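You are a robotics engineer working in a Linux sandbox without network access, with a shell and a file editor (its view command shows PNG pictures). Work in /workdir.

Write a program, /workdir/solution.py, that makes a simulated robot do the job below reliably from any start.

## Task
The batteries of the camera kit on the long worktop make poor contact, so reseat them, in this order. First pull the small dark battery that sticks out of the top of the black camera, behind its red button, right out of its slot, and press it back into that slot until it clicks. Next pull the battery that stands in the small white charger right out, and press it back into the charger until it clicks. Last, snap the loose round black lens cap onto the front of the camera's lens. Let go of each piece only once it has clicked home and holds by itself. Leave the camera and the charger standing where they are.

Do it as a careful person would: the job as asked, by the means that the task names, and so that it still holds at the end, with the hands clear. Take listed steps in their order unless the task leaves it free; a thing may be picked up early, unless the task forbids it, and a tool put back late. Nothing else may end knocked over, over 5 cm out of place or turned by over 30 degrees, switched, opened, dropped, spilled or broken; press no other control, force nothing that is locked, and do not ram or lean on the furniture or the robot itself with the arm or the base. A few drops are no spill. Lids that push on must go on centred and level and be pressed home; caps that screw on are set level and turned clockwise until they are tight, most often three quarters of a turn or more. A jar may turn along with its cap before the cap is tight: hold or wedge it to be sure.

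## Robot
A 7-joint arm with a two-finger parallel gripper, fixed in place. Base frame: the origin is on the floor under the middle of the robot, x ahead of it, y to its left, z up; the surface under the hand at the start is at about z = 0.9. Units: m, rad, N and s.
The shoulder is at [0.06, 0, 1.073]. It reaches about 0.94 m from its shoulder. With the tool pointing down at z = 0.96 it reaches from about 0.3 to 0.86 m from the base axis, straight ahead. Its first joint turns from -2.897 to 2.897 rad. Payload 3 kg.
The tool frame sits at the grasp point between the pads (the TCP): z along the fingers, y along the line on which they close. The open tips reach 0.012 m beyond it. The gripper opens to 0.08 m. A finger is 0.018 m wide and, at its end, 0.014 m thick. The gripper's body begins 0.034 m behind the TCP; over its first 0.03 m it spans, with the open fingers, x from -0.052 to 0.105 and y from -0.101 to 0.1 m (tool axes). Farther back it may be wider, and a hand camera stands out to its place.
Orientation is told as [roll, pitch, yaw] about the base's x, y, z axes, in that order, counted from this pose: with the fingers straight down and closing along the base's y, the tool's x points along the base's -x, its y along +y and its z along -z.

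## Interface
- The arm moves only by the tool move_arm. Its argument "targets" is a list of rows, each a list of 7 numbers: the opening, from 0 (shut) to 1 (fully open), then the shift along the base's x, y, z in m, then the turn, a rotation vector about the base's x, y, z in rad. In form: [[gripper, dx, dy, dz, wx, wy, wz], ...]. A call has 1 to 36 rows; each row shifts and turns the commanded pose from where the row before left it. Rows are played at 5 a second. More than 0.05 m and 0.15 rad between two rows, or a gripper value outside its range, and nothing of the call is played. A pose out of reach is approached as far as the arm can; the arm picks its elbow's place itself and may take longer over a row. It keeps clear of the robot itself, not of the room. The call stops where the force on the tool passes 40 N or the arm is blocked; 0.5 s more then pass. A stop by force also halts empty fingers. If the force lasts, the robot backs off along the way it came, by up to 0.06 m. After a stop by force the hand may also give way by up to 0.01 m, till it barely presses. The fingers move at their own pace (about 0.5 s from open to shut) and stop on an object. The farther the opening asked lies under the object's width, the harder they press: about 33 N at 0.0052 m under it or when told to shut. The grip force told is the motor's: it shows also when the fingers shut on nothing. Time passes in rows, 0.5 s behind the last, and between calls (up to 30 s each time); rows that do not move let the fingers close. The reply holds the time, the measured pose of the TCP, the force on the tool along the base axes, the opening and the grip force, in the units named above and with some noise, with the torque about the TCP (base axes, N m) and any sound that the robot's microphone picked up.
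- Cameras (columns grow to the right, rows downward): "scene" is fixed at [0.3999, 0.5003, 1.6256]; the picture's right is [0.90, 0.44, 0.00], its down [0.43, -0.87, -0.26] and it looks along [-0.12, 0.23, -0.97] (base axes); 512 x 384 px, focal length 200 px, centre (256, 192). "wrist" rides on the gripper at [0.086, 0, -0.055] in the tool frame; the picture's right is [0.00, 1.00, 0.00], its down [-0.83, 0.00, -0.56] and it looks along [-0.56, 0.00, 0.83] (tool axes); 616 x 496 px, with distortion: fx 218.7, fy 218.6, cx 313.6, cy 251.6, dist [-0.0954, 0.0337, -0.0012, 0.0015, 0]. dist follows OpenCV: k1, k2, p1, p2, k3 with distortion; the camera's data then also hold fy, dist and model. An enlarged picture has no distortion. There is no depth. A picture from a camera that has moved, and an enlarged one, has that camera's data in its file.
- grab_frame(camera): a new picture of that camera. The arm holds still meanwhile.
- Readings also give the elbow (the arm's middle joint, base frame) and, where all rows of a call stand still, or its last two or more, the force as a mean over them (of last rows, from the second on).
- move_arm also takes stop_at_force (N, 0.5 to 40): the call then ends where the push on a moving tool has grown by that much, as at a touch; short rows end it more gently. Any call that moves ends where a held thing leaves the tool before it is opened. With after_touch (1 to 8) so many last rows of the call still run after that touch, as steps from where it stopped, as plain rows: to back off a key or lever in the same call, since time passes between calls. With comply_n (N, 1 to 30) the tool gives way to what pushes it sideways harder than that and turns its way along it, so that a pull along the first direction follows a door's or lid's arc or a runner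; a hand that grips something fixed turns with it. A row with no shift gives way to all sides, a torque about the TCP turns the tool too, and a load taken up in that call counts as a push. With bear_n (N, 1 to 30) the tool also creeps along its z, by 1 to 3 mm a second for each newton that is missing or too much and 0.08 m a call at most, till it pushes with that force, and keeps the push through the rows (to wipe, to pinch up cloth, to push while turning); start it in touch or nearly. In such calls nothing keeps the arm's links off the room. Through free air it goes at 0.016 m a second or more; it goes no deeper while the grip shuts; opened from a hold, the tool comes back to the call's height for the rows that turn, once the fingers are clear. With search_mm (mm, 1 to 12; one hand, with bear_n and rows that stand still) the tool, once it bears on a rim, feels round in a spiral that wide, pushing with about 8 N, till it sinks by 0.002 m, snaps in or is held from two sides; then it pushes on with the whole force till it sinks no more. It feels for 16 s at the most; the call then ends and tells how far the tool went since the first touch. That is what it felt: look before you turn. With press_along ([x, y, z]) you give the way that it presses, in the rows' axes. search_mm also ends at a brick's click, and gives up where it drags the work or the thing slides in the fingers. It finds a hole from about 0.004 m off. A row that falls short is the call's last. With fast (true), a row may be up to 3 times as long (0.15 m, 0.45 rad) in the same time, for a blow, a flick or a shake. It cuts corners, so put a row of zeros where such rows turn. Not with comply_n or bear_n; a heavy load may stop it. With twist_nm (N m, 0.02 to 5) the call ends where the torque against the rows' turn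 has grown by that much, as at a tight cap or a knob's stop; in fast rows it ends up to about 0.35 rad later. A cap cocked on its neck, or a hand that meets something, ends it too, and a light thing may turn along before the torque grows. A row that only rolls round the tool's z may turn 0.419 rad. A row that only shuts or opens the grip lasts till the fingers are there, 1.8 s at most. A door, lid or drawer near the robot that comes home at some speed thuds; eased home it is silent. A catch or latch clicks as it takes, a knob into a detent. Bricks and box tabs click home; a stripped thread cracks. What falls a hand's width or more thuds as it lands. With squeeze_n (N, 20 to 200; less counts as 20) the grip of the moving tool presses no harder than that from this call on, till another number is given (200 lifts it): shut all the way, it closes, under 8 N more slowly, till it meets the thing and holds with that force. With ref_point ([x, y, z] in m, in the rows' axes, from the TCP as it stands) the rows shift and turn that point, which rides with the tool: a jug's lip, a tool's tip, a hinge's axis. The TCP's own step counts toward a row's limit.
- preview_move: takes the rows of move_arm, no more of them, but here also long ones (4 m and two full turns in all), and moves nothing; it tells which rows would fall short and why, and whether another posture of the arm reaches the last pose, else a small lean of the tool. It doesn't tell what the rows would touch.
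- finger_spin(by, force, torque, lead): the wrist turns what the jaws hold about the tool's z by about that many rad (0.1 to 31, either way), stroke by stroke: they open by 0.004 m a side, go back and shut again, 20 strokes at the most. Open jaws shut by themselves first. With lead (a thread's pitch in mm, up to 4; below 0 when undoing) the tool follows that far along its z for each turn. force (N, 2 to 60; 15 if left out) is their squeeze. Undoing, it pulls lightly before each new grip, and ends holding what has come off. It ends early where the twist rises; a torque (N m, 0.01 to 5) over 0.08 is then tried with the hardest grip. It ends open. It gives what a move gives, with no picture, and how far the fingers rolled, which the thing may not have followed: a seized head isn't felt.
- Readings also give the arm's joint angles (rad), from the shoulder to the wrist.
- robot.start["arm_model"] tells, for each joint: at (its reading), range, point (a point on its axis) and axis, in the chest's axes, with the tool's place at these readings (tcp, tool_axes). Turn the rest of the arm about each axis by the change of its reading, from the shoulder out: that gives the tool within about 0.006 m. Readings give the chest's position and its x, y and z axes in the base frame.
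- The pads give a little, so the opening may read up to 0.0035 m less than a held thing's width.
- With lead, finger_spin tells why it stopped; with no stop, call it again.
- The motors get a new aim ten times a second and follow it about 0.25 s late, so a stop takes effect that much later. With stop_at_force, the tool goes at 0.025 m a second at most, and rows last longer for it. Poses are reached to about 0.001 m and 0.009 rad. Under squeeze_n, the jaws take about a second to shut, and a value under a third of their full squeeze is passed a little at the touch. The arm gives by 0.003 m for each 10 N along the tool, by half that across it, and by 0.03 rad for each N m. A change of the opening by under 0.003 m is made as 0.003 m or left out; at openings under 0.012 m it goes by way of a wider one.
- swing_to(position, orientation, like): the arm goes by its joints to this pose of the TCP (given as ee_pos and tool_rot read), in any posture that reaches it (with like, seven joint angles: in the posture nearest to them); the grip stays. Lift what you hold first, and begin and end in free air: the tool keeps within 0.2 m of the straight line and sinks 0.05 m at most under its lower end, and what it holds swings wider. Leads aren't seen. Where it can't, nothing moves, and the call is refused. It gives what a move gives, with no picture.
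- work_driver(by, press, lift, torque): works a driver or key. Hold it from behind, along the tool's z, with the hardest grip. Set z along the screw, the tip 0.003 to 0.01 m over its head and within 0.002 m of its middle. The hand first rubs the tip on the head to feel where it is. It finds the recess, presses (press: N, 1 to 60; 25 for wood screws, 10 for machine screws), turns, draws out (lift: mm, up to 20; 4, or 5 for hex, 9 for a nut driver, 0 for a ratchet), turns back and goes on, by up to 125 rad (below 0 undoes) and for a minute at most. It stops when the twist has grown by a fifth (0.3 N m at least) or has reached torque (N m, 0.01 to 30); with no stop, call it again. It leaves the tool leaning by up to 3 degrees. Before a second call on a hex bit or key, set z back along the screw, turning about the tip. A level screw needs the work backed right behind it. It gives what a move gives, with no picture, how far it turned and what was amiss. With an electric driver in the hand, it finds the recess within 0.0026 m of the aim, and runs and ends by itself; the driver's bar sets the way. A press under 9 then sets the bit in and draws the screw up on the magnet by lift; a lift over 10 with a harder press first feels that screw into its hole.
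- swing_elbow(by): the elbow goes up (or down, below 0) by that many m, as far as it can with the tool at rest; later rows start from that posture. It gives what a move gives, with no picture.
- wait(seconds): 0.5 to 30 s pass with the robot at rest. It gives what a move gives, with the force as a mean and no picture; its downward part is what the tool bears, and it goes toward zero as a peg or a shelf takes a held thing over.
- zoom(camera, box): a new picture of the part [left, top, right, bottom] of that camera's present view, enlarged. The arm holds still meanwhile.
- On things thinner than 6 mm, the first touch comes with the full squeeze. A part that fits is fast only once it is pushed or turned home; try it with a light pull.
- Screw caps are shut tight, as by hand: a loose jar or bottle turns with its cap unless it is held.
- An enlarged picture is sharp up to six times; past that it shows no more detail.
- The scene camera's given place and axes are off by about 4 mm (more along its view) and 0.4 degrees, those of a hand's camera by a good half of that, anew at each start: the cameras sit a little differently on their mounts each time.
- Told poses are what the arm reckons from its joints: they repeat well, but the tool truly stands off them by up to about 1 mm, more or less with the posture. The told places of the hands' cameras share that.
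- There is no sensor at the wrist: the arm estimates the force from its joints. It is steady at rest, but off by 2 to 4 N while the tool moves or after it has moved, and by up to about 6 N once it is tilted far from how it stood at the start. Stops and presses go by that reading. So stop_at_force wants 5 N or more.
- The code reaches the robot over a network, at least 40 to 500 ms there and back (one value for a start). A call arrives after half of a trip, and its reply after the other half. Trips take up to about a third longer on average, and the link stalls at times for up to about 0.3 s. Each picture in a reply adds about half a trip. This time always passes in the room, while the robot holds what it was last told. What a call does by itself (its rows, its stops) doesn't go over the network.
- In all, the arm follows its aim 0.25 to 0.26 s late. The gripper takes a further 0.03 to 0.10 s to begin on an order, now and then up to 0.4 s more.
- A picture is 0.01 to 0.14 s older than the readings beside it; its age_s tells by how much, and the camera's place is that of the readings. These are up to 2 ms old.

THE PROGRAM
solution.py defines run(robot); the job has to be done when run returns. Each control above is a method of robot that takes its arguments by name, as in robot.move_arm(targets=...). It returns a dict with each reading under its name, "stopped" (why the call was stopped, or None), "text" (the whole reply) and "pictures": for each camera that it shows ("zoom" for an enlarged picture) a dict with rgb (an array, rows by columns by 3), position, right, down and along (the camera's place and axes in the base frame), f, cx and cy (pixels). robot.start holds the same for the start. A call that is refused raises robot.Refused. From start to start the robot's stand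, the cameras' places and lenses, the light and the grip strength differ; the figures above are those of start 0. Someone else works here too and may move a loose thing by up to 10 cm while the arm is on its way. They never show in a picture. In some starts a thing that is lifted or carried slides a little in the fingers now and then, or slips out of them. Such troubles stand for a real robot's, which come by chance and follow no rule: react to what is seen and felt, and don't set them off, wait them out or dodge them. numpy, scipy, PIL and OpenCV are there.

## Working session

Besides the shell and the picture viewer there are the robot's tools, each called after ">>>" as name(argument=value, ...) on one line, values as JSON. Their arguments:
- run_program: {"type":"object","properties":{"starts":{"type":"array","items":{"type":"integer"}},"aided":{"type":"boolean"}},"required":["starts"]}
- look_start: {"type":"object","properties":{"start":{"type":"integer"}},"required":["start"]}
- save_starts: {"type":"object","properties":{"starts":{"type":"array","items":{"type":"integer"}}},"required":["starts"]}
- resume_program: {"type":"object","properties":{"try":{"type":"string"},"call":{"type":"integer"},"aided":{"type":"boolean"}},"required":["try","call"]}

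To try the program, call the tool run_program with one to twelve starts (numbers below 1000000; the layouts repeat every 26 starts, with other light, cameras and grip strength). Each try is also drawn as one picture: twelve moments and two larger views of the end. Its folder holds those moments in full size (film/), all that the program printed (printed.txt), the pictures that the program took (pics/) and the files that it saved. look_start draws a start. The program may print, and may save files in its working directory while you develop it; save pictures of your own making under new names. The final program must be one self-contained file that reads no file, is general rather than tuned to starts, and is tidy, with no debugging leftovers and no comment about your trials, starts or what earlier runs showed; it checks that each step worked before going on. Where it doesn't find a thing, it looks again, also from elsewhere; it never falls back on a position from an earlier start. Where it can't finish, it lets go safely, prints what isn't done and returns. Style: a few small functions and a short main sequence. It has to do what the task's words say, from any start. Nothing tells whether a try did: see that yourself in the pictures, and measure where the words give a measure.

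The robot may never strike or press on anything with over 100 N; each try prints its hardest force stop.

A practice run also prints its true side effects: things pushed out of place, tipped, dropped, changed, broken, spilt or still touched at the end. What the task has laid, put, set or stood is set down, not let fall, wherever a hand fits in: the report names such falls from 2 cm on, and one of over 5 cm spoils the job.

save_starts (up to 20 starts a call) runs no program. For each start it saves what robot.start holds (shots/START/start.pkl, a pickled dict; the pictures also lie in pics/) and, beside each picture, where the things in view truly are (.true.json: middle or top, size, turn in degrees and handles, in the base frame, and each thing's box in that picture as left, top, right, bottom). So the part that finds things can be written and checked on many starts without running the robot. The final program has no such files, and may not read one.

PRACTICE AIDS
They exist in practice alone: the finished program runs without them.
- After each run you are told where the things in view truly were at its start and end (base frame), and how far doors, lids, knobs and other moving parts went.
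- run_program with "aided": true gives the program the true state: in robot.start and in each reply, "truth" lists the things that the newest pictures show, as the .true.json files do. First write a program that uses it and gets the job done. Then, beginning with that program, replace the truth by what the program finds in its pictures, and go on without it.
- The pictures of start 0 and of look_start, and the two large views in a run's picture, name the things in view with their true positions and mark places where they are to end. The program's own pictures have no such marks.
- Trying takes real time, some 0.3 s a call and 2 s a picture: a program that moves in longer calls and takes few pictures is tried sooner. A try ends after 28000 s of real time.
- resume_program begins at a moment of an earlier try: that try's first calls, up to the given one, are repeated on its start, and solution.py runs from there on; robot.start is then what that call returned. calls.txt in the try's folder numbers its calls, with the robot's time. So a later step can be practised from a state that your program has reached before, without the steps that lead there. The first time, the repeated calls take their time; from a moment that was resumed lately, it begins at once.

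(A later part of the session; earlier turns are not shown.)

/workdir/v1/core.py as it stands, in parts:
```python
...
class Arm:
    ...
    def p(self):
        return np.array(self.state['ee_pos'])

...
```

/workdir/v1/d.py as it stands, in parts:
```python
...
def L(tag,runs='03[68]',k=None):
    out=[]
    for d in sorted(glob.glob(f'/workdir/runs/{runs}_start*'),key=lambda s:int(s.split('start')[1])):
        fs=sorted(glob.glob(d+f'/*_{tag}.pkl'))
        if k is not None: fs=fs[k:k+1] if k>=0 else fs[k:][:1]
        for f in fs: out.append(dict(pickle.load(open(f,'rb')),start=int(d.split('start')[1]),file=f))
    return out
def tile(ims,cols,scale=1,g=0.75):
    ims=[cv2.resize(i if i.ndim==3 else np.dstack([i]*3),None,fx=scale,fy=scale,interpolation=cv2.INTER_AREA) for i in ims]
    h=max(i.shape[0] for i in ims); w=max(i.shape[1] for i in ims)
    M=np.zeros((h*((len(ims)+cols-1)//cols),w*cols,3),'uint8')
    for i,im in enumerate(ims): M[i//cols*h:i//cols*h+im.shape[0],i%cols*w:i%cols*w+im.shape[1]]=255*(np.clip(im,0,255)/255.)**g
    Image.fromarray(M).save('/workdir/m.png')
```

```bash
cd /workdir; ls; ls v1; cat v1/a.py
```

```text
dev
m.png
m_scene_0.png
m_scene_18.png
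m_scene_9.png
m_wrist_0.png
m_wrist_18.png
m_wrist_9.png
pics
runs
shots
solution.py
start0
summ.py
v1
E.pkl
a.py
c1.py
c2.py
c3.py
core.py
d.py
see.py
t1.py
t2.py
import pickle
import cv2
import numpy as np
from scipy.optimize import least_squares
from scipy.spatial.transform import Rotation as Rot

UP = np.array([0.0, 0.0, 1.0])
DOWN = np.diag([-1.0, 1.0, -1.0])
TABLE = 0.9
CORNER = np.array([-0.009, 0.0, 0.012])
BATTERY_OPEN = 0.41


class Failed(Exception):
    pass


def turn(vector):
    return Rot.from_rotvec(vector).as_matrix()


def hand(yaw, lean=0.0):
    return turn(UP * yaw) @ turn([0, lean, 0]) @ DOWN


def project(pic, points):
    d = np.asarray(points) - pic['position']
    z = d @ pic['along']
    x, y = d @ pic['right'] / z, d @ pic['down'] / z
    if pic.get('dist') is not None:
        k1, k2, p1, p2, k3 = pic['dist']
        r2 = x * x + y * y
        k = 1 + r2 * (k1 + r2 * (k2 + r2 * k3))
        x, y = (x * k + 2 * p1 * x * y + p2 * (r2 + 2 * x * x),
                y * k + p1 * (r2 + 2 * y * y) + 2 * p2 * x * y)
    return np.stack([pic['cx'] + pic['f'] * x, pic['cy'] + pic.get('fy', pic['f']) * y], -1)


class Arm:
    def __init__(self, robot):
        self.robot, self.state = robot, robot.start
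        self.grip = 1.0 if robot.start['grasp_force'] < 5 else 0.0
        self.latched = True
        self.aim_p, self.aim_R = self.p, self.R
        self.truth, self.log, self.n = {}, [], 0
        self.note(robot.start)
        pic = (robot.start.get('pictures') or {}).get('wrist') or self.note(robot.grab_frame(camera='wrist'))['pictures']['wrist']
        self.lens = dict(pic, dist=None, position=self.R.T @ (pic['position'] - self.p),
                         **{k: self.R.T @ pic[k] for k in ('right', 'down', 'along')})

    def note(self, r):
        for t in r.get('truth') or []:
            self.truth[t['name']] = t
        return r

    @property
    def p(self):
        return np.array(self.state['ee_pos'])

    @property
    def R(self):
        return Rot.from_euler('xyz', self.state['tool_rot']).as_matrix() @ DOWN

    def shift(self, d=(0, 0, 0), w=(0, 0, 0), rows=1, grip=None, tag='', **options):
        self.grip = self.grip if grip is None else grip
        row = [float(x) for x in (self.grip, *np.divide(d, rows), *np.divide(w, rows))]
        self.aim_p, self.aim_R = self.aim_p + d, turn(w) @ self.aim_R
        for done in range(0, rows, 36):
            self.state = self.note(self.robot.move_arm(targets=[row] * min(36, rows - done), **options))
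            for line in self.state['text'].split('\n'):
                if line.startswith('heard'):
                    self.log.append(tag + ':' + line[7:].strip())
                    for word in line.replace(',', ' ').split():
                        self.latched = {'snap': True, 'pop': False}.get(word, self.latched)
                if 'reach' in line: self.log.append(tag + ':' + line[:90])
            if self.state['stopped'] or 'out of reach' in self.state['text']:
                if self.state['stopped'] and 'changed by as much' not in self.state['stopped']: self.log.append(tag + ':' + self.state['stopped'][:90])
                self.aim_p, self.aim_R = self.p, self.R
                return False
        return True

    def move(self, p, R=None, step=0.04, **options):
        d = p - self.aim_p
        w = np.zeros(3) if R is None else Rot.from_matrix(R @ self.aim_R.T).as_rotvec()
        rows = int(max(np.linalg.norm(d) / step, np.linalg.norm(w) / (3.5 * step))) + 1
        return self.shift(d, w, rows, **options)

    def touch(self, depth):
        return not self.shift(-UP * depth, rows=int(depth / 0.002) + 1, stop_at_force=6, tag='touch')

    def save(self, pic, tag):
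        self.n += 1
        pickle.dump(dict(pic, p=self.p, R=self.R, opening=self.state['opening'], truth=dict(self.truth)), open(f'{self.n:03d}_{tag}.pkl', 'wb'))
        return pic

    def view(self, tag):
        return self.save(self.note(self.robot.grab_frame(camera='wrist'))['pictures']['wrist'], tag)

    def zoom(self, point, radius, tag):
        local = self.R.T @ (point - self.p)
        u, v = project(self.lens, local)
        height, width = self.lens['rgb'].shape[:2]
        w = np.clip(radius * self.lens['f'] / np.linalg.norm(local - self.lens['position']), width / 12, width / 2)
        h = w * height / width
        u, v = np.clip(u, w, width - w), np.clip(v, h, height - h)
        box = [int(u - w), int(v - h), int(u + w), int(v + h)]
        return self.save(self.note(self.robot.zoom(camera='wrist', box=box))['pictures']['zoom'], tag)

    def tr(self, *names):
        return ' | '.join(f"{n[:8]} {self.truth[n]['centre']} y{self.truth[n].get('yaw')} t{self.truth[n].get('tilt')}" for n in names if n in self.truth)

    def say(self, *a):
        print(*a, *self.log, file=open('log.txt', 'a')); self.log = []


def true_pose(arm, name):
    t = arm.truth[name]
    return np.array(t['centre']), np.radians(t['yaw'])


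def reseat(arm, host, name, rim, lift):
    top, _ = true_pose(arm, name)
    _, yaw = true_pose(arm, host)
    K = turn(UP * yaw); u = K[:, 0]; R = hand(yaw + np.pi / 2)
    top = top + 0.02 * UP + 0.0003 * u
    for attempt in range(4):
        arm.move(top + 0.035 * UP, R, grip=BATTERY_OPEN)
        arm.move(top + 0.017 * UP, R, step=0.02)
        arm.shift(top + 0.017 * UP - arm.p)
        arm.touch(0.045)
        seat = arm.p
        if seat[2] - 0.012 - rim > 0.0018:
            arm.say('high', seat, arm.tr(host, name)); top[:2] -= 0.0008 * u[:2]
            continue
        arm.latched = True
        arm.shift(rows=3, grip=0, tag='shut')
        arm.zoom(top - 0.02 * UP - 0.015 * K[:, 1], 0.05, 'grip')
        arm.shift(-0.009 * UP, rows=3, tag='push')
        tilt = 0
        while tilt < 0.1 and (arm.latched or tilt == 0):
            arm.shift(w=0.02 * u, tag='tilt'); tilt += 0.02
        arm.shift(w=0.02 * u, tag='more'); tilt += 0.02
        arm.shift(0.012 * UP, rows=2, tag='unpush')
        arm.shift(0.005 * UP, -tilt * u, tag='level')
        arm.zoom(top - 0.02 * UP - 0.015 * K[:, 1], 0.05, 'lift')
        gap = arm.truth[name]['centre'][2] - arm.truth[host]['centre'][2]
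        arm.say('lever', round(seat[2] - 0.012 - rim, 4), round(tilt, 2), arm.tr(host, name))
        if gap > top[2] - 0.02 - (0.948 if host == 'camera' else 0.921) + 0.004:
            break
        arm.touch(0.015)
        arm.shift(rows=3, grip=BATTERY_OPEN, tag='open')
        arm.shift(0.04 * UP, rows=3, tag='rise')
    arm.shift(lift * UP - (arm.p - seat), rows=7, tag='out')
    arm.zoom(arm.p - 0.03 * UP, 0.045, 'out')
    arm.say('out', arm.p, arm.state['opening'], arm.tr(host, name))
    arm.shift(-(lift - (0.035 if host == 'camera' else 0.021)) * UP, rows=3, tag='near')
    arm.shift((seat - arm.p) * [1, 1, 0])
    for dv in (0.0015, 0.0015, -0.006, 0.009, 0):
        arm.touch(0.045)
        dz = arm.p[2] - seat[2]
        if dz < 0.011: break
        arm.say('rim', arm.p - seat, arm.tr(host, name)); arm.shift(0.003 * UP); arm.shift(dv * K[:, 1])
    pressed = 0
    while not arm.latched and pressed < 0.03 and arm.state['force'][2] < 28:
        arm.shift(-0.003 * UP, tag='press'); pressed += 0.003
    F = arm.state['force'][2]
    arm.shift(rows=3, grip=BATTERY_OPEN + (0.02 if host == 'camera' else 0.15), tag='open')
    arm.shift(pressed * UP, rows=2, tag='unpress')
    arm.move(seat + 0.04 * UP, step=0.012, tag='rise')
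    arm.say('in', round(dz, 4), round(pressed, 3), F, 'LATCHED' if arm.latched else 'LOOSE', arm.tr(host, name))
    arm.move(np.array([*seat[:2], 1.025]), tag='rise')


def run(robot):
    arm = Arm(robot)
    arm.save(robot.start['pictures']['wrist'], 'start'); arm.save(robot.start['pictures']['scene'], 'scene')
    arm.say('start', arm.tr('camera', 'battery charger', 'lens cap'))
    c, yaw = true_pose(arm, 'camera'); K = turn(UP * yaw)
    arm.move(c + K @ [-0.03, -0.12, 0.17], hand(yaw + np.pi / 2), grip=1)
    arm.view('over')
    arm.say('over', arm.tr('camera', 'battery charger', 'lens cap'))
    c, yaw = true_pose(arm, 'camera'); K = turn(UP * yaw)
    for roll in (0, -55, 55):
        arm.move(c + K @ [0, 0, 0.105], hand(yaw + np.radians(90 + roll)))
        arm.zoom(c + 0.03 * UP, 0.075, 'cam')
    arm.say('cam', arm.tr('camera', 'battery charger', 'lens cap'))
    reseat(arm, 'camera', 'camera battery', 0.972, 0.055)
    c, yaw = true_pose(arm, 'battery charger'); K = turn(UP * yaw)
    arm.move(c + K @ [0, -0.03, 0.105], hand(yaw + np.pi / 2), grip=1)
    arm.zoom(c, 0.075, 'chg')
    c, yaw = true_pose(arm, 'battery charger'); K = turn(UP * yaw)
    arm.move(c + K @ [0, 0.006, 0.09], hand(yaw + np.pi / 2), grip=1)
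    arm.zoom(c, 0.075, 'chg')
    reseat(arm, 'battery charger', 'spare battery', 0.943, 0.045)
    c, yaw = true_pose(arm, 'camera'); K = turn(UP * yaw)
    arm.move(c + K @ [-0.17, -0.05, 0.1], hand(yaw + np.pi / 2), grip=1)
    arm.move(c + K @ [0.08, -0.1, 0.2], hand(yaw + np.pi / 2), grip=1)
    arm.view('over2')
    arm.say('over2', arm.tr('camera', 'lens cap'))
    cap, _ = true_pose(arm, 'lens cap')
    pick = np.arctan2(cap[1], cap[0]) + np.radians(165)
    arm.move(np.array([*cap[:2], 1.08]), hand(pick - 0.6))
    arm.move(np.array([*cap[:2], 1.0]), hand(pick, 0.3))
    arm.view('capwide'); arm.zoom(cap, 0.06, 'cap')
    cap, _ = true_pose(arm, 'lens cap'); cap[2] = TABLE
    R = hand(pick, np.radians(48)); P = cap - R @ CORNER
    arm.move(P + 0.04 * UP, R, grip=0.95)
    arm.zoom(cap, 0.05, 'capnear')
    arm.move(P + 0.006 * UP, R)
    arm.touch(0.02)
    arm.shift(rows=4, grip=0, tag='shut')
    arm.zoom(cap, 0.05, 'capgrip')
    arm.say('capgrip', arm.p - P, arm.state['opening'], arm.tr('lens cap'), arm.state['joint angles'])
    held = arm.R.T @ (cap - arm.p); Rg = arm.R; normal = Rg.T @ -UP
    inhand = lambda: (np.round(1000 * (arm.R.T @ (np.array(arm.truth['lens cap']['centre']) - arm.p) - held), 1), round(np.degrees(np.arccos(-(arm.R @ normal)[2]))), arm.truth['lens cap']['tilt'])
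    arm.shift(0.08 * UP, rows=4, tag='lift')
    for attempt in range(4):
        c, yaw = true_pose(arm, 'camera'); K = turn(UP * yaw); n = K[:, 1]
        R = hand(yaw + np.pi / 2, np.radians(-42))
        P = c + K @ [0.002, -0.0665, -0.011] - R @ held
        arm.move(P - 0.03 * n + 0.16 * UP, R, step=0.025, tag='carry')
        arm.zoom(c + 0.035 * UP, 0.075, 'front'); arm.zoom(arm.p + arm.R @ held, 0.045, 'held')
        arm.say('front', *inhand(), arm.state['joint angles'])
        if arm.state['opening'] < 0.04: return
        c, yaw = true_pose(arm, 'camera'); K = turn(UP * yaw); n = K[:, 1]
        R = hand(yaw + np.pi / 2, np.radians(-42))
        arm.move(P - 0.075 * n, R, step=0.025, tag='down')
        arm.move(P - 0.048 * n, R, step=0.025, tag='fwd')
        arm.zoom(arm.p + arm.R @ held, 0.045, 'low')
        P = c + K @ [0.002, -0.0665, -0.011] - R @ arm.R.T @ (np.array(arm.truth['lens cap']['centre']) - arm.p)
        d = P - arm.p; k = 1 + 0.012 / np.linalg.norm(d)
        arm.say('low', *inhand(), np.round(K.T @ d, 4))
        arm.latched = False
        arm.shift(d * k, Rot.from_matrix(R @ arm.R.T).as_rotvec(), fast=True, tag='tap')
        arm.say('tap', arm.tr('camera'))
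        if arm.latched:
            arm.shift(0.001 * UP, tag='ease'); back = (np.array(arm.truth['camera']['centre']) - c) @ n
            arm.shift(-n * back, rows=6, tag='back')
            if arm.latched: break
        arm.shift(-n * 0.03, rows=3, tag='off')
    arm.shift(rows=3, grip=0.9, tag='open')
    arm.shift(-n * 0.04, rows=3, tag='away')
    arm.shift(0.15 * UP, rows=4, tag='away')
    arm.zoom(c, 0.09, 'end')
    arm.say('END', arm.latched, arm.tr('camera', 'lens cap'))
```

```bash
cd /workdir; cat v1/see.py; cat v1/d.py; cat v1/t2.py
```

```text
import cv2
import numpy as np
from scipy.optimize import least_squares
from scipy.spatial.transform import Rotation as Rot
UP = np.array([0.0, 0.0, 1.0])
TABLE = 0.9
BUTTON = np.array([-0.0520, -0.0040, 0.0753])
DIAL_MARK = np.array([0.0442, 0.0181, 0.0862])
FLASH = np.array([0.0022, -0.0231, 0.0881])


def turn(vector):
    return Rot.from_rotvec(vector).as_matrix()


def place(pose, local):
    """Base coordinates of points on a thing that stands at pose (x, y, z, yaw)."""
    return pose[:3] + np.asarray(local) @ turn(UP * pose[3]).T


def axes(pic):
    return np.stack([pic['right'], pic['down'], pic['along']], 1)


def corrected(pic, error):
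    """The picture with its camera shifted and turned by the mounting error."""
    right, down, along = (axes(pic) @ turn(error[3:])).T
    return dict(pic, position=pic['position'] + axes(pic) @ error[:3], right=right, down=down, along=along)


def project(pic, points):
    """Pixels of points in a picture without distortion."""
    d = (np.asarray(points) - pic['position']) @ axes(pic)
    return d[..., :2] / np.maximum(d[..., 2:], 1e-6) * pic['f'] + [pic['cx'], pic['cy']]


def onto(pic, pixels, z):
    """Where the rays through the pixels meet the level z."""
    xy = (np.asarray(pixels, float) - [pic['cx'], pic['cy']]) / pic['f']
    rays = xy @ axes(pic)[:, :2].T + pic['along']
    return pic['position'] + rays * (z - pic['position'][2]) / np.minimum(rays[..., 2:], -1e-3)


def undistorted(pic):
    if pic.get('dist') is None:
        return pic
    lens = np.array([[pic['f'], 0, pic['cx']], [0, pic['fy'], pic['cy']], [0, 0, 1]])
    plain = np.array([[pic['f'], 0, pic['cx']], [0, pic['f'], pic['cy']], [0, 0, 1]])
    return dict(pic, dist=None, rgb=cv2.undistort(pic['rgb'], lens, np.array(pic['dist']), None, plain))


def grey(pic, blur=1.0):
    return cv2.GaussianBlur(pic['rgb'].mean(2).astype('f4'), (0, 0), blur)


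def patches(pic, mask, z):
    """Centre, width, length and centre pixel of each patch of a mask, laid on the level z."""
    found = []
    for outline in cv2.findContours(mask.astype('u1'), cv2.RETR_EXTERNAL, cv2.CHAIN_APPROX_NONE)[0]:
        moments = cv2.moments(outline)
        if moments['m00'] > 1:
            points = onto(pic, outline[:, 0], z)
            centre, sides, angle = cv2.minAreaRect(points[:, :2].astype('f4') * 1000)
            found.append(dict(centre=np.append(np.divide(centre, 1000), z), angle=np.radians(angle),
                              width=min(sides) / 1000, length=max(sides) / 1000,
                              pixel=np.array([moments['m10'], moments['m01']]) / moments['m00']))
    return found


def red_patches(pic):
    r, g, b = cv2.GaussianBlur(pic['rgb'].astype('f4'), (0, 0), 0.8).transpose(2, 0, 1)
    return patches(pic, np.minimum(r - g, r - 2 * g + b) / (r + 25) > 0.15, TABLE + 0.078)


def camera_guess(pic):
    """Pose of the camera from its red button and the red mark on its dial, or None."""
    reds, span = red_patches(pic), DIAL_MARK - BUTTON
    for button in (p for p in reds if 0.008 < p['width'] and p['length'] < 0.022):
        for mark in (p for p in reds if p['width'] < 0.005 and 0.003 < p['length'] < 0.014):
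            start = onto(pic, button['pixel'], TABLE + BUTTON[2])
            d = onto(pic, mark['pixel'], TABLE + DIAL_MARK[2]) - start
            if abs(np.linalg.norm(d) - np.linalg.norm(span)) < 0.006:
                yaw = np.arctan2(d[1], d[0]) - np.arctan2(span[1], span[0])
                return np.append(start - turn(UP * yaw) @ BUTTON, yaw)
    return None


def flash_pixel(pic, pose):
    """Middle of the camera's white flash window, or None."""
    point = place(pose, FLASH)
    pixel, mm = project(pic, point), pic['f'] / np.linalg.norm(point - pic['position']) / 1000
    image = cv2.morphologyEx(grey(pic), cv2.MORPH_OPEN, np.ones((2 * int(0.8 * mm) + 1,) * 2))
    near = cv2.getRectSubPix(image, (int(26 * mm), int(12 * mm)), tuple(pixel))
    low, high = np.percentile(near, [20, 95])
    found = [p['pixel'] for p in patches(pic, image > (low + high) / 2, point[2])
             if 0.015 < p['length'] < 0.024 and np.linalg.norm(p['pixel'] - pixel) < 5 * mm]
    return found[0] if found else None


def landmarks(pic, pose, flash):
    """Pairs of a point on the camera and the pixel where the picture shows it."""
    reds, seen = [p['pixel'] for p in red_patches(pic)], []
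    for local in (BUTTON, DIAL_MARK):
        point = place(pose, local)
        reach = 0.008 * pic['f'] / np.linalg.norm(point - pic['position'])
        seen += [(local, q) for q in reds if np.linalg.norm(q - project(pic, point)) < reach][:1]
    pixel = flash_pixel(pic, pose) if flash else None
    return seen if pixel is None else seen + [(FLASH, pixel)]


def sample(image, pixels):
    pixels = np.asarray(pixels, 'f4')
    return cv2.remap(image, pixels[..., 0], pixels[..., 1], cv2.INTER_LINEAR, borderMode=cv2.BORDER_REPLICATE)


def fit_outline(pic, outline, spread, reaches):
    """Fit outline(change) -> (points, directions to the brighter side) to the picture's edges.

    Returns the change, which is expected within the spread, and the share of points on an edge.
    """
    image, change = np.log(grey(pic, 1.5) + 15), np.zeros(len(spread))
    for reach in reaches:
        points, bright = outline(change)
        steps = np.linspace(-reach, reach, 61)
        pixels = project(pic, points[:, None] + steps[:, None] * bright[:, None])
        across = project(pic, points + 0.001 * bright) - project(pic, points)
        mm = np.linalg.norm(across, axis=1, keepdims=True)
        rise = sample(image, pixels + 0.4 * across[:, None]) - sample(image, pixels - 0.4 * across[:, None])
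        edges = pixels[np.arange(len(points)), rise.argmax(1)]
        weight = np.clip(rise.max(1) / 0.25, 0.02, 1)

        def misses(x):
            return ((project(pic, outline(x)[0]) - edges) * across / mm ** 2).sum(1)

        soft = 150 * reach
        change = least_squares(lambda x: np.r_[weight * np.arctan(misses(x) / soft) * soft / 0.6, x / spread],
                               change, x_scale=spread).x
    return change, np.mean((np.abs(misses(change)) < 0.5) & (weight > 0.3))


def fit_cap(pic, centre, normal, spread, reaches, hinge):
    angles = np.linspace(0, 2 * np.pi, 120, endpoint=False)
    radial = np.outer(np.cos(angles), hinge) + np.outer(np.sin(angles), np.cross(normal, hinge))
    frame = np.stack([hinge, np.cross(normal, hinge), normal], 1)

    def outline(x):
        out = radial @ turn(hinge * x[3]).T
        return centre + frame @ x[:3] + CAP_RADIUS * out, out

    x, share = fit_outline(pic, outline, np.array(spread), reaches)
    return centre + frame @ x[:3], turn(hinge * x[3]) @ normal, share, x


CAP_RADIUS = 0.0293
def fit_charger(pic, pose):
    along = np.linspace(-0.03, 0.03, 25)
    sides = [[s * 0.0357, v, 0.022, -s, 0, 0] for s in (-1, 1) for v in along]
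    back = [[s * u, 0.0393, 0.0235, 0, -1, 0] for s in (-1, 1) for u in np.linspace(0.021, 0.031, 8)]
    edges = np.array(sides + back)

    def outline(x):
        moved = pose + [x[0], x[1], 0, x[2]]
        return place(moved, edges[:, :3]), edges[:, 3:] @ turn(UP * moved[3]).T

    x, share = fit_outline(pic, outline, np.array([0.01, 0.01, 0.2]), (0.012, 0.005, 0.002))
    return pose + [x[0], x[1], 0, x[2]], share
import glob,pickle,numpy as np,cv2,re
from PIL import Image
def L(tag,runs='03[68]',k=None):
    out=[]
    for d in sorted(glob.glob(f'/workdir/runs/{runs}_start*'),key=lambda s:int(s.split('start')[1])):
        fs=sorted(glob.glob(d+f'/*_{tag}.pkl'))
        if k is not None: fs=fs[k:k+1] if k>=0 else fs[k:][:1]
        for f in fs: out.append(dict(pickle.load(open(f,'rb')),start=int(d.split('start')[1]),file=f))
    return out
def tile(ims,cols,scale=1,g=0.75):
    ims=[cv2.resize(i if i.ndim==3 else np.dstack([i]*3),None,fx=scale,fy=scale,interpolation=cv2.INTER_AREA) for i in ims]
    h=max(i.shape[0] for i in ims); w=max(i.shape[1] for i in ims)
    M=np.zeros((h*((len(ims)+cols-1)//cols),w*cols,3),'uint8')
    for i,im in enumerate(ims): M[i//cols*h:i//cols*h+im.shape[0],i%cols*w:i%cols*w+im.shape[1]]=255*(np.clip(im,0,255)/255.)**g
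    Image.fromarray(M).save('/workdir/m.png')
def cycle(arm,host,name,rim,depth,push,tilt0,c,off,op):
    arm.zoom(arm.p,0.05,'x')
    b=np.array(arm.truth[name]['centre']); yaw=np.radians(arm.truth[host]['yaw']); K=turn(UP*yaw); R=hand(yaw+np.pi/2); u=K[:,0]
    z0=arm.truth[host]['centre'][2]
    arm.move(np.array([b[0],b[1],rim+0.038]),R,grip=op); arm.shift((b-arm.p)*[1,1,0]); arm.move(arm.aim_p*[1,1,0]+UP*(rim+0.018),step=0.01)
    arm.touch(0.012); zt=arm.p[2]
    if c: arm.shift(c*UP,tag='c')
    arm.shift(rows=3,grip=0,tag='shut'); seat=arm.p; arm.shift(-(push+c)*UP,rows=2,tag='push'); F=arm.state['force'][2]
    t=tilt0; arm.shift(w=u*t,rows=2,tag='tilt')
    while arm.latched and t<0.13: arm.shift(w=u*0.03,tag='more'); t+=0.03
    arm.shift((push+0.002)*UP,rows=2,tag='unpush'); arm.shift(0.005*UP,-u*t,tag='level')
    s=f"z{1e3*(zt-rim-0.012):.1f} push{push*1e3:.0f} c{1e3*(seat[2]-zt):.1f} F{F} t{t:.2f}/{arm.truth[name]['tilt']}"
    if arm.truth[host]['centre'][2]>z0+0.002: s+=' JAM' if not arm.latched else ' LATCH'
    elif off is not None:
        arm.shift(depth*UP,rows=3,tag='out'); arm.shift(K@[*off,0]/1000+(seat-arm.p)*[1,1,0]); arm.touch(depth+0.02); s+=f' off{np.round(1000*(arm.p-seat),1)}'
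        if arm.p[2]-seat[2]>0.011:
            t0=arm.state['clock']; h0=arm.truth[host]['centre']
            arm.shift(rows=2,bear_n=8,search_mm=4,tag='search'); s+=f" -> {np.round(1000*(arm.p-seat),1)} {arm.state['clock']-t0:.0f}s host{np.round(1000*(np.array(arm.truth[host]['centre'])-h0))} t{arm.truth[name]['tilt']} "+' '.join(l[:150] for l in arm.state['text'].split('\n') if not l.startswith(('clock','ee_pos','tool_rot','force:','moment','opening','grasp_force','joint','elbow','chest','mean')))
            arm.aim_p,arm.aim_R=arm.p,arm.R
            if arm.p[2]-seat[2]>0.011: arm.say(s,'FAIL'); return False
    if not arm.latched or arm.p[2]-seat[2]>0.003: arm.touch(0.025)
    for k in range(3):
        n=0
        while not arm.latched and arm.state['force'][2]<28 and n<14: arm.shift(-0.002*UP,tag=f'press'); n+=1
        s+=f" Fs{arm.state['force'][2]}"; ok=arm.latched
        arm.shift(max(0,n-1)*0.002*UP,rows=4,tag='unpress'); s+=f"/{arm.state['force'][2]}"
        if arm.latched or not ok: break
    arm.shift(rows=3,grip=op,tag='open'); arm.move(seat+0.026*UP,step=0.01,tag='rise')
    if not arm.latched:
        s+=' LOOSE'; arm.shift(0.004*UP,rows=3,grip=0.1); arm.shift(-0.024*UP,rows=12,stop_at_force=16,tag='top'); arm.move(seat+0.03*UP,tag='topup')
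    arm.say(s); return True
def run(robot):
    arm=Arm(robot); arm.save=lambda p,t:p
    for t in TR:
        if not cycle(arm,*HOST,*t): return
```

```bash
cd /workdir; cat v1/c3.py | head -60; ls runs | tr '\n' ' '; cd v1; python -c "
from d import *
ims=[p['rgb'] for t in ('capwide','cap','capnear','capgrip') for p in L(t)[:4]]
tile(ims,4,0.6)
"
```

```text
from d import *; from see import *
E=pickle.load(open('E.pkl','rb')); rng=np.random.default_rng(0)
def tp(p,n='camera'):
    t=p['truth'][n]; return np.array([*t['centre'][:2],0.9,np.radians(t['yaw'])])
for p in L('front'):
    if p['start'] not in (9,11) and len(landmarks(p,tp(p),True))<3: print(p['file'],[l for l,q in landmarks(p,tp(p),True)])
for k in (0,1):
  for p in L('chg','038',k=k):
    t=tp(p,'battery charger'); q=corrected(p,E[p['start']])
    pose,sh=fit_charger(q,t+rng.uniform(-1,1,4)*[.007,.007,0,.1]); print(p['start'],np.round(turn(-UP*t[3])@(pose-t)[:3]*1e3,1)[:2],round((pose-t)[3]*57.3,1),round(sh,2),end='|')
  print()
for tag in ('held','low'):
  print(tag)
  for p in L(tag):
    q=corrected(p,E[p['start']]); t=p['truth']['lens cap']; R=p['R']; n=R@(turn([0,np.radians(48),0])@np.diag([-1,1,-1.])).T@UP
    c=np.array(t['centre']); c0=p['p']+R@[-0.009,0,0.012]+n*0.0065
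    C,N,sh,x=fit_cap(q,c0,n,[0.001,0.004,0.004,0.05],(0.006,0.003,0.001),R[:,1])
    print(p['start'],np.round(1000*np.array([(C-c)@R[:,1],(C-c)[2],(C-c)@n]),1),'piv',round(np.degrees(np.arccos(N[2])),1),t['tilt'],round(sh,2),end=' |\n' if tag=='low' else ' | ')
003_start1 004_start0 005_start0 006_start0 007_start0 008_start0 009_start0 010_start0 011_start0 012_start0 013_start0 014_start0 015_start0 016_start0 017_start0 018_start0 019_start0 020_start0 021_start0 022_start0 023_start0 024_start0 025_start0 026_start0 027_start0 028_start0 029_start0 030_start0 031_start0 032_start0 033_start0 034_start0 035_start0 036_start1 036_start2 036_start3 036_start4 037_start2 038_start10 038_start11 038_start12 038_start13 038_start14 038_start5 038_start6 038_start7 038_start8 038_start9 039_start0 040_start0 041_start0 
```

View /workdir/m.png

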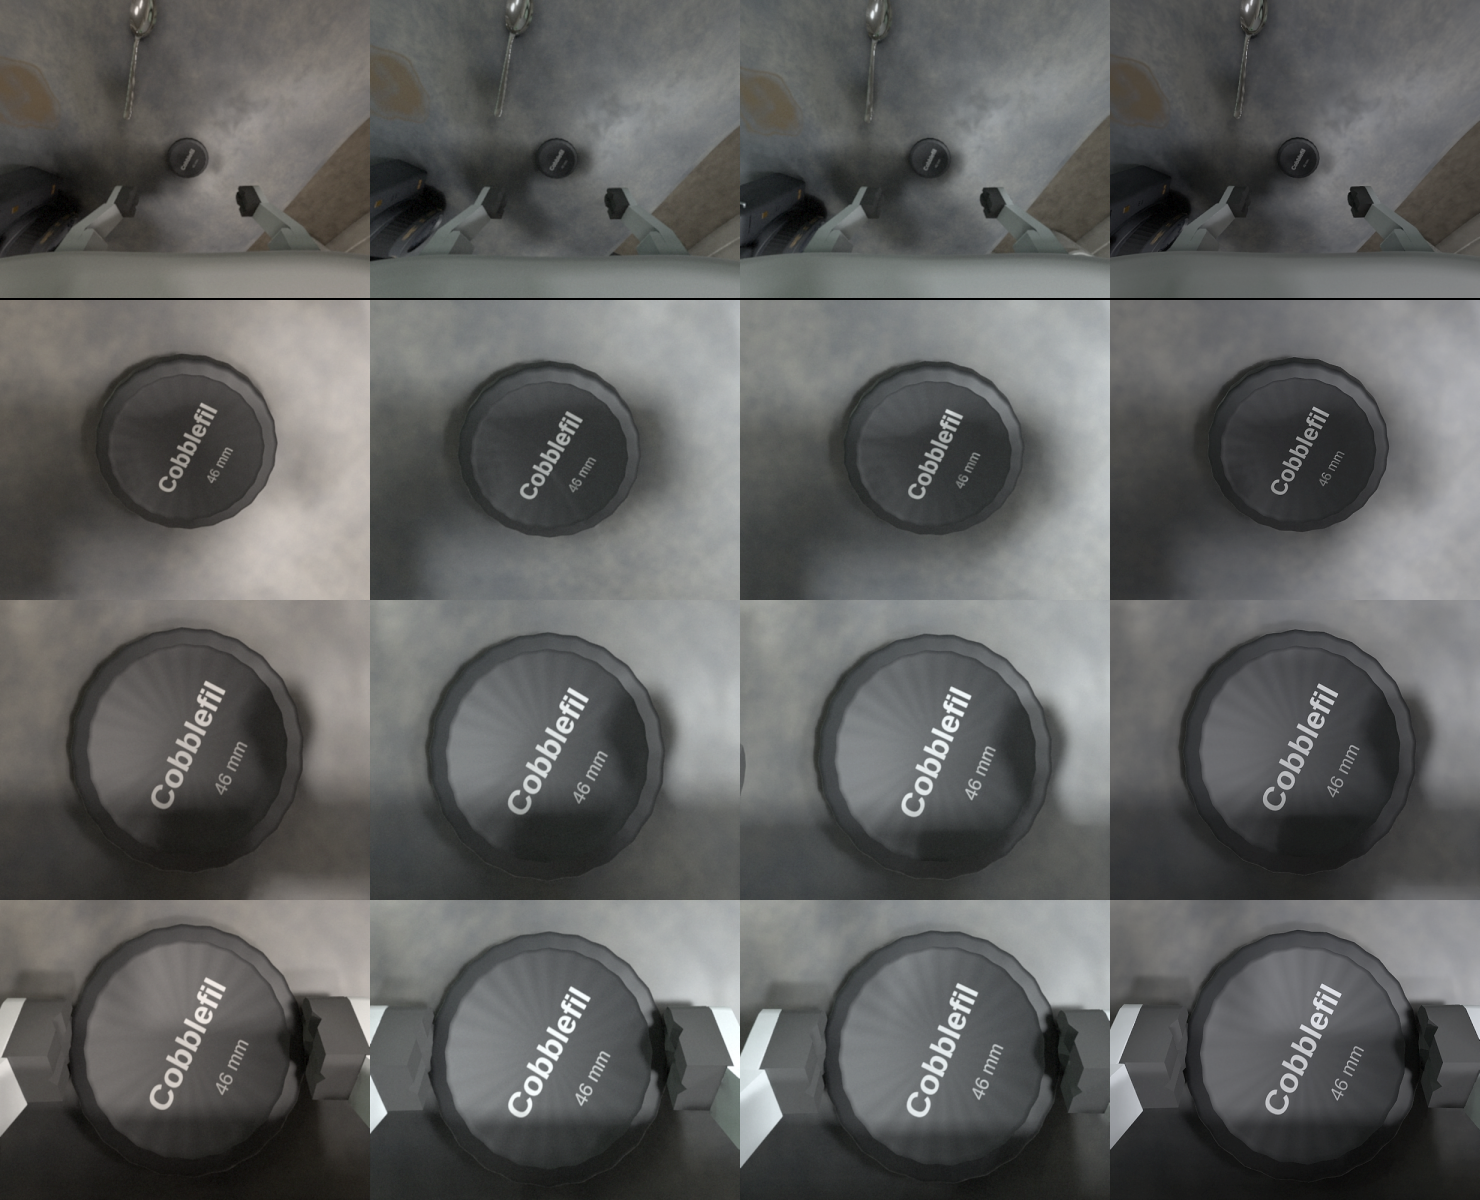

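```bash
cd /workdir/v1; python -c "
from d import *
ims=[p['rgb'] for t in ('start','over','over2') for p in L(t) if p['start'] in (5,6,7,8)]
tile(ims,4,0.75)
"
```

```text
(no output)
```

View /workdir/m.png

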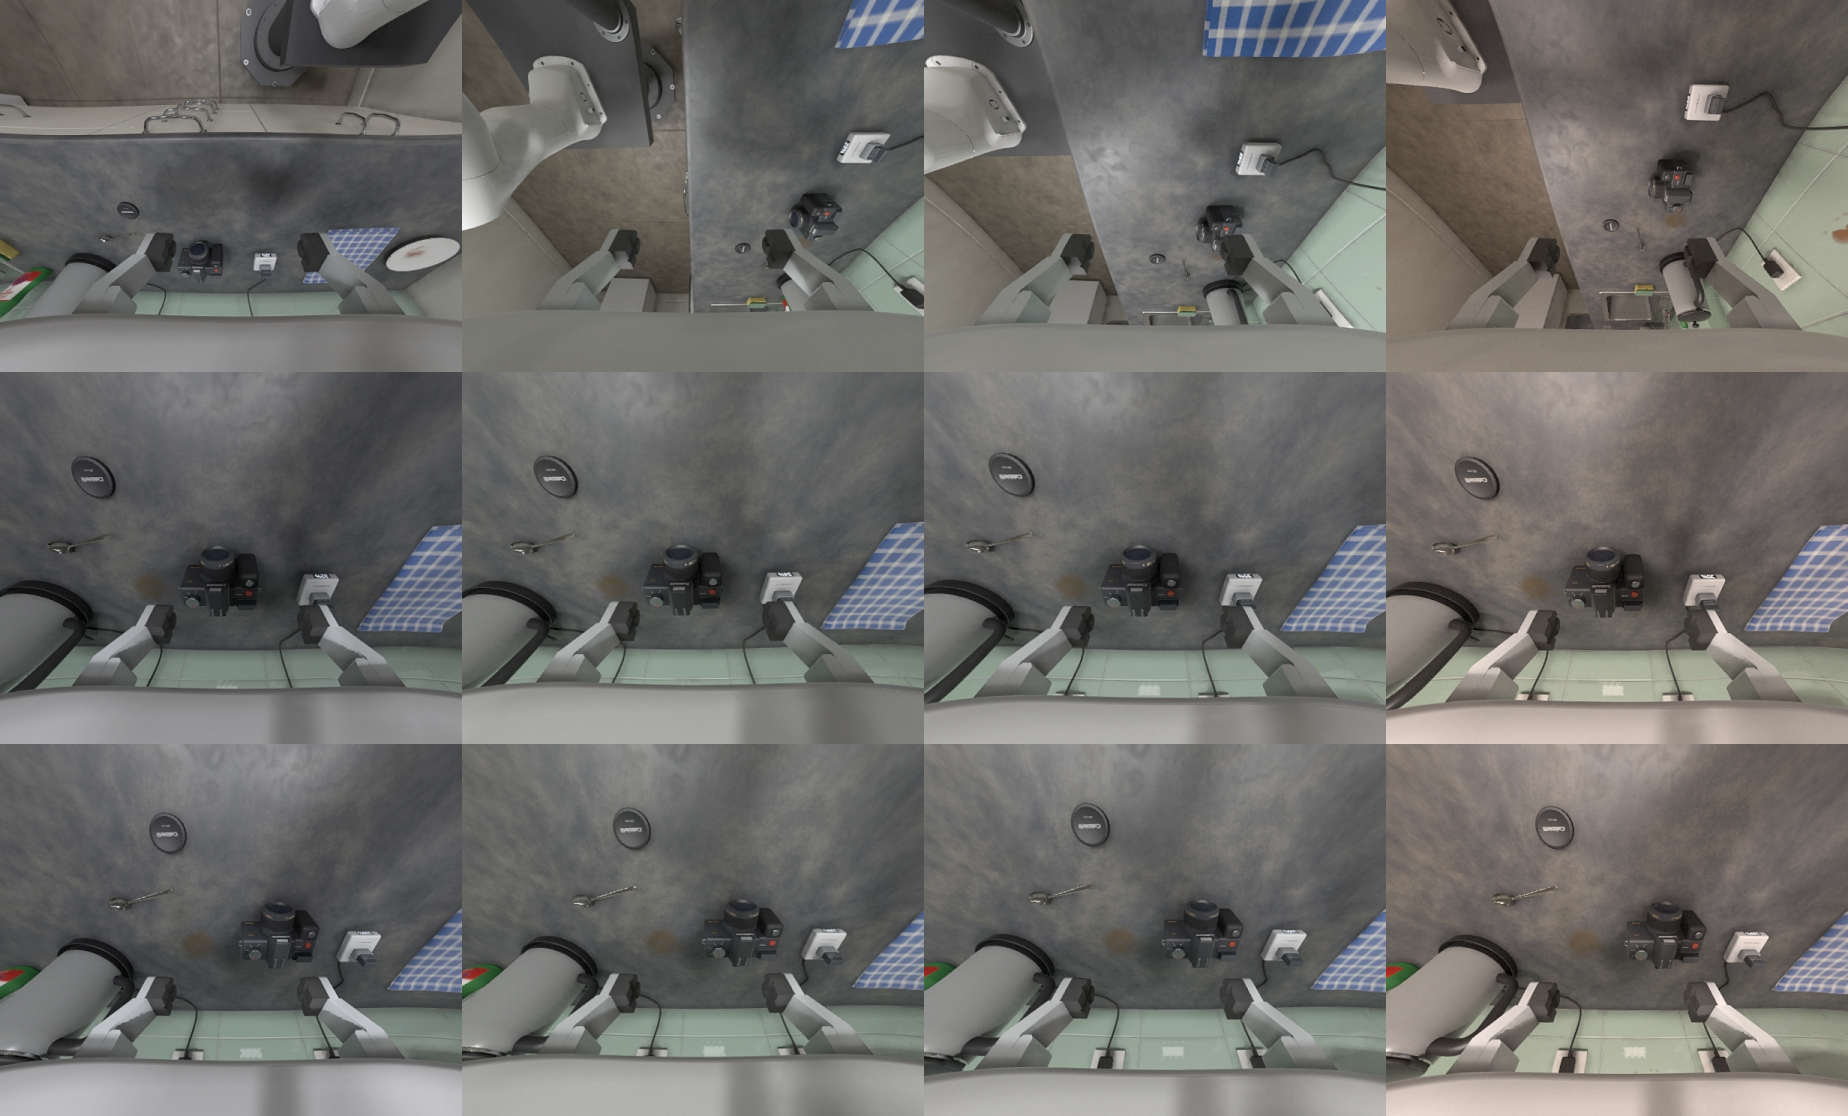

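```bash
cd /workdir/v1; python -c "
from d import *
ims=[]
for s in (5,8):
  for t in ('grip','lift','out'):
    ps=[p for p in L(t) if p['start']==s]; ims+= [ps[0]['rgb']]
  for t in ('grip','lift','out'):
    ps=[p for p in L(t) if p['start']==s]; ims+= [ps[-1]['rgb']]
tile(ims,6,0.5)
for t in ('out',):
  for p in L(t):
    for n in ('camera battery','spare battery'):
      if n in p['truth']:
        c=np.array(p['truth'][n]['centre']); d=p['R'].T@(c-p['p'])
        if np.linalg.norm(d)<0.05: print(p['start'],n[:3],np.round(d*1e3,1),p['truth'][n].get('tilt'),p['opening'],end=' | ')
  print()
"; grep -h '^in' /workdir/runs/038*/log.txt | cut -c1-30 | tr '\n' ';'
```

```text
1 cam [-0.2  0.7 21.9] 2 0.0291 | 1 spa [0.8 0.8 7.5] 3 0.0296 | 2 cam [ 1.1  0.3 22.5] 2 0.0289 | 3 cam [-0.3 -0.2 21.7] 2 0.0291 | 3 spa [-0.1  0.3  8.6] 1 0.0294 | 4 cam [-0.4 -0.1 22.2] 2 0.029 | 4 spa [ 2.5 -0.8  7.3] 1 0.0295 | 5 spa [ 0.9 -0.7  8.4] 2 0.0298 | 6 cam [-0.6 -1.  21.7] 2 0.0291 | 6 spa [ 0.3 -1.4  8.5] 1 0.0295 | 7 cam [-0.4 -0.3 22.3] 0 0.0292 | 7 spa [ 0.4 -0.2  8.3] 0 0.0294 | 8 cam [-0.3  0.5 21.6] 1 0.0291 | 8 spa [0.3 0.2 8.2] 1 0.0295 | 9 cam [-0.4  0.3 22.3] 1 0.0292 | 9 spa [ 1.  -0.5  7.9] 2 0.0296 | 10 cam [ 0.9  0.2 21.7] 3 0.0291 | 10 spa [ 0.6 -0.6  7.3] 2 0.0295 | 11 cam [ 0.   0.9 24.1] 2 0.0291 | 11 spa [ 0.2 -0.1  8. ] 3 0.0295 | 12 cam [-0.2  0.2 25.5] 1 0.0293 | 12 spa [ 1.2 -0.2  7.6] 1 0.0296 | 13 cam [ 0.1  0.3 21.5] 2 0.0292 | 13 spa [ 1.1 -0.4  7.2] 1 0.0297 | 14 cam [-0.5  0.  22.3] 2 0.029 | 14 spa [-0.1 -0.2  9. ] 1 0.0295 | 
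in 0.0011 0.015 22.7 LATCHED c;in 0.0008 0.012 17.9 LOOSE bat;in 0.0319 0.024 29.1 LOOSE cam;in 0.0012 0.015 20.5 LATCHED b;in 0.0044 0.009 15.1 LATCHED c;in 0.001 0.009 14.1 LATCHED ba;in 0.0012 0.012 20.8 LATCHED c;in 0.0008 0.018 30.4 LOOSE bat;in 0.0009 0.015 21.0 LATCHED c;in 0.0013 0.009 13.7 LATCHED b;in 0.0109 0 2.0 LATCHED camera;in 0.0009 0.012 21.1 LATCHED b;in 0.0011 0.015 21.2 LATCHED c;in 0.0011 0.012 18.7 LATCHED b;in 0.0003 0.009 14.0 LOOSE cam;in 0.0012 0.009 13.4 LATCHED b;in 0.0011 0.012 18.3 LATCHED c;in 0.0013 0.009 14.0 LATCHED b;in 0.0298 0.024 31.0 LOOSE cam;in 0.0008 0.012 18.1 LOOSE bat;
```

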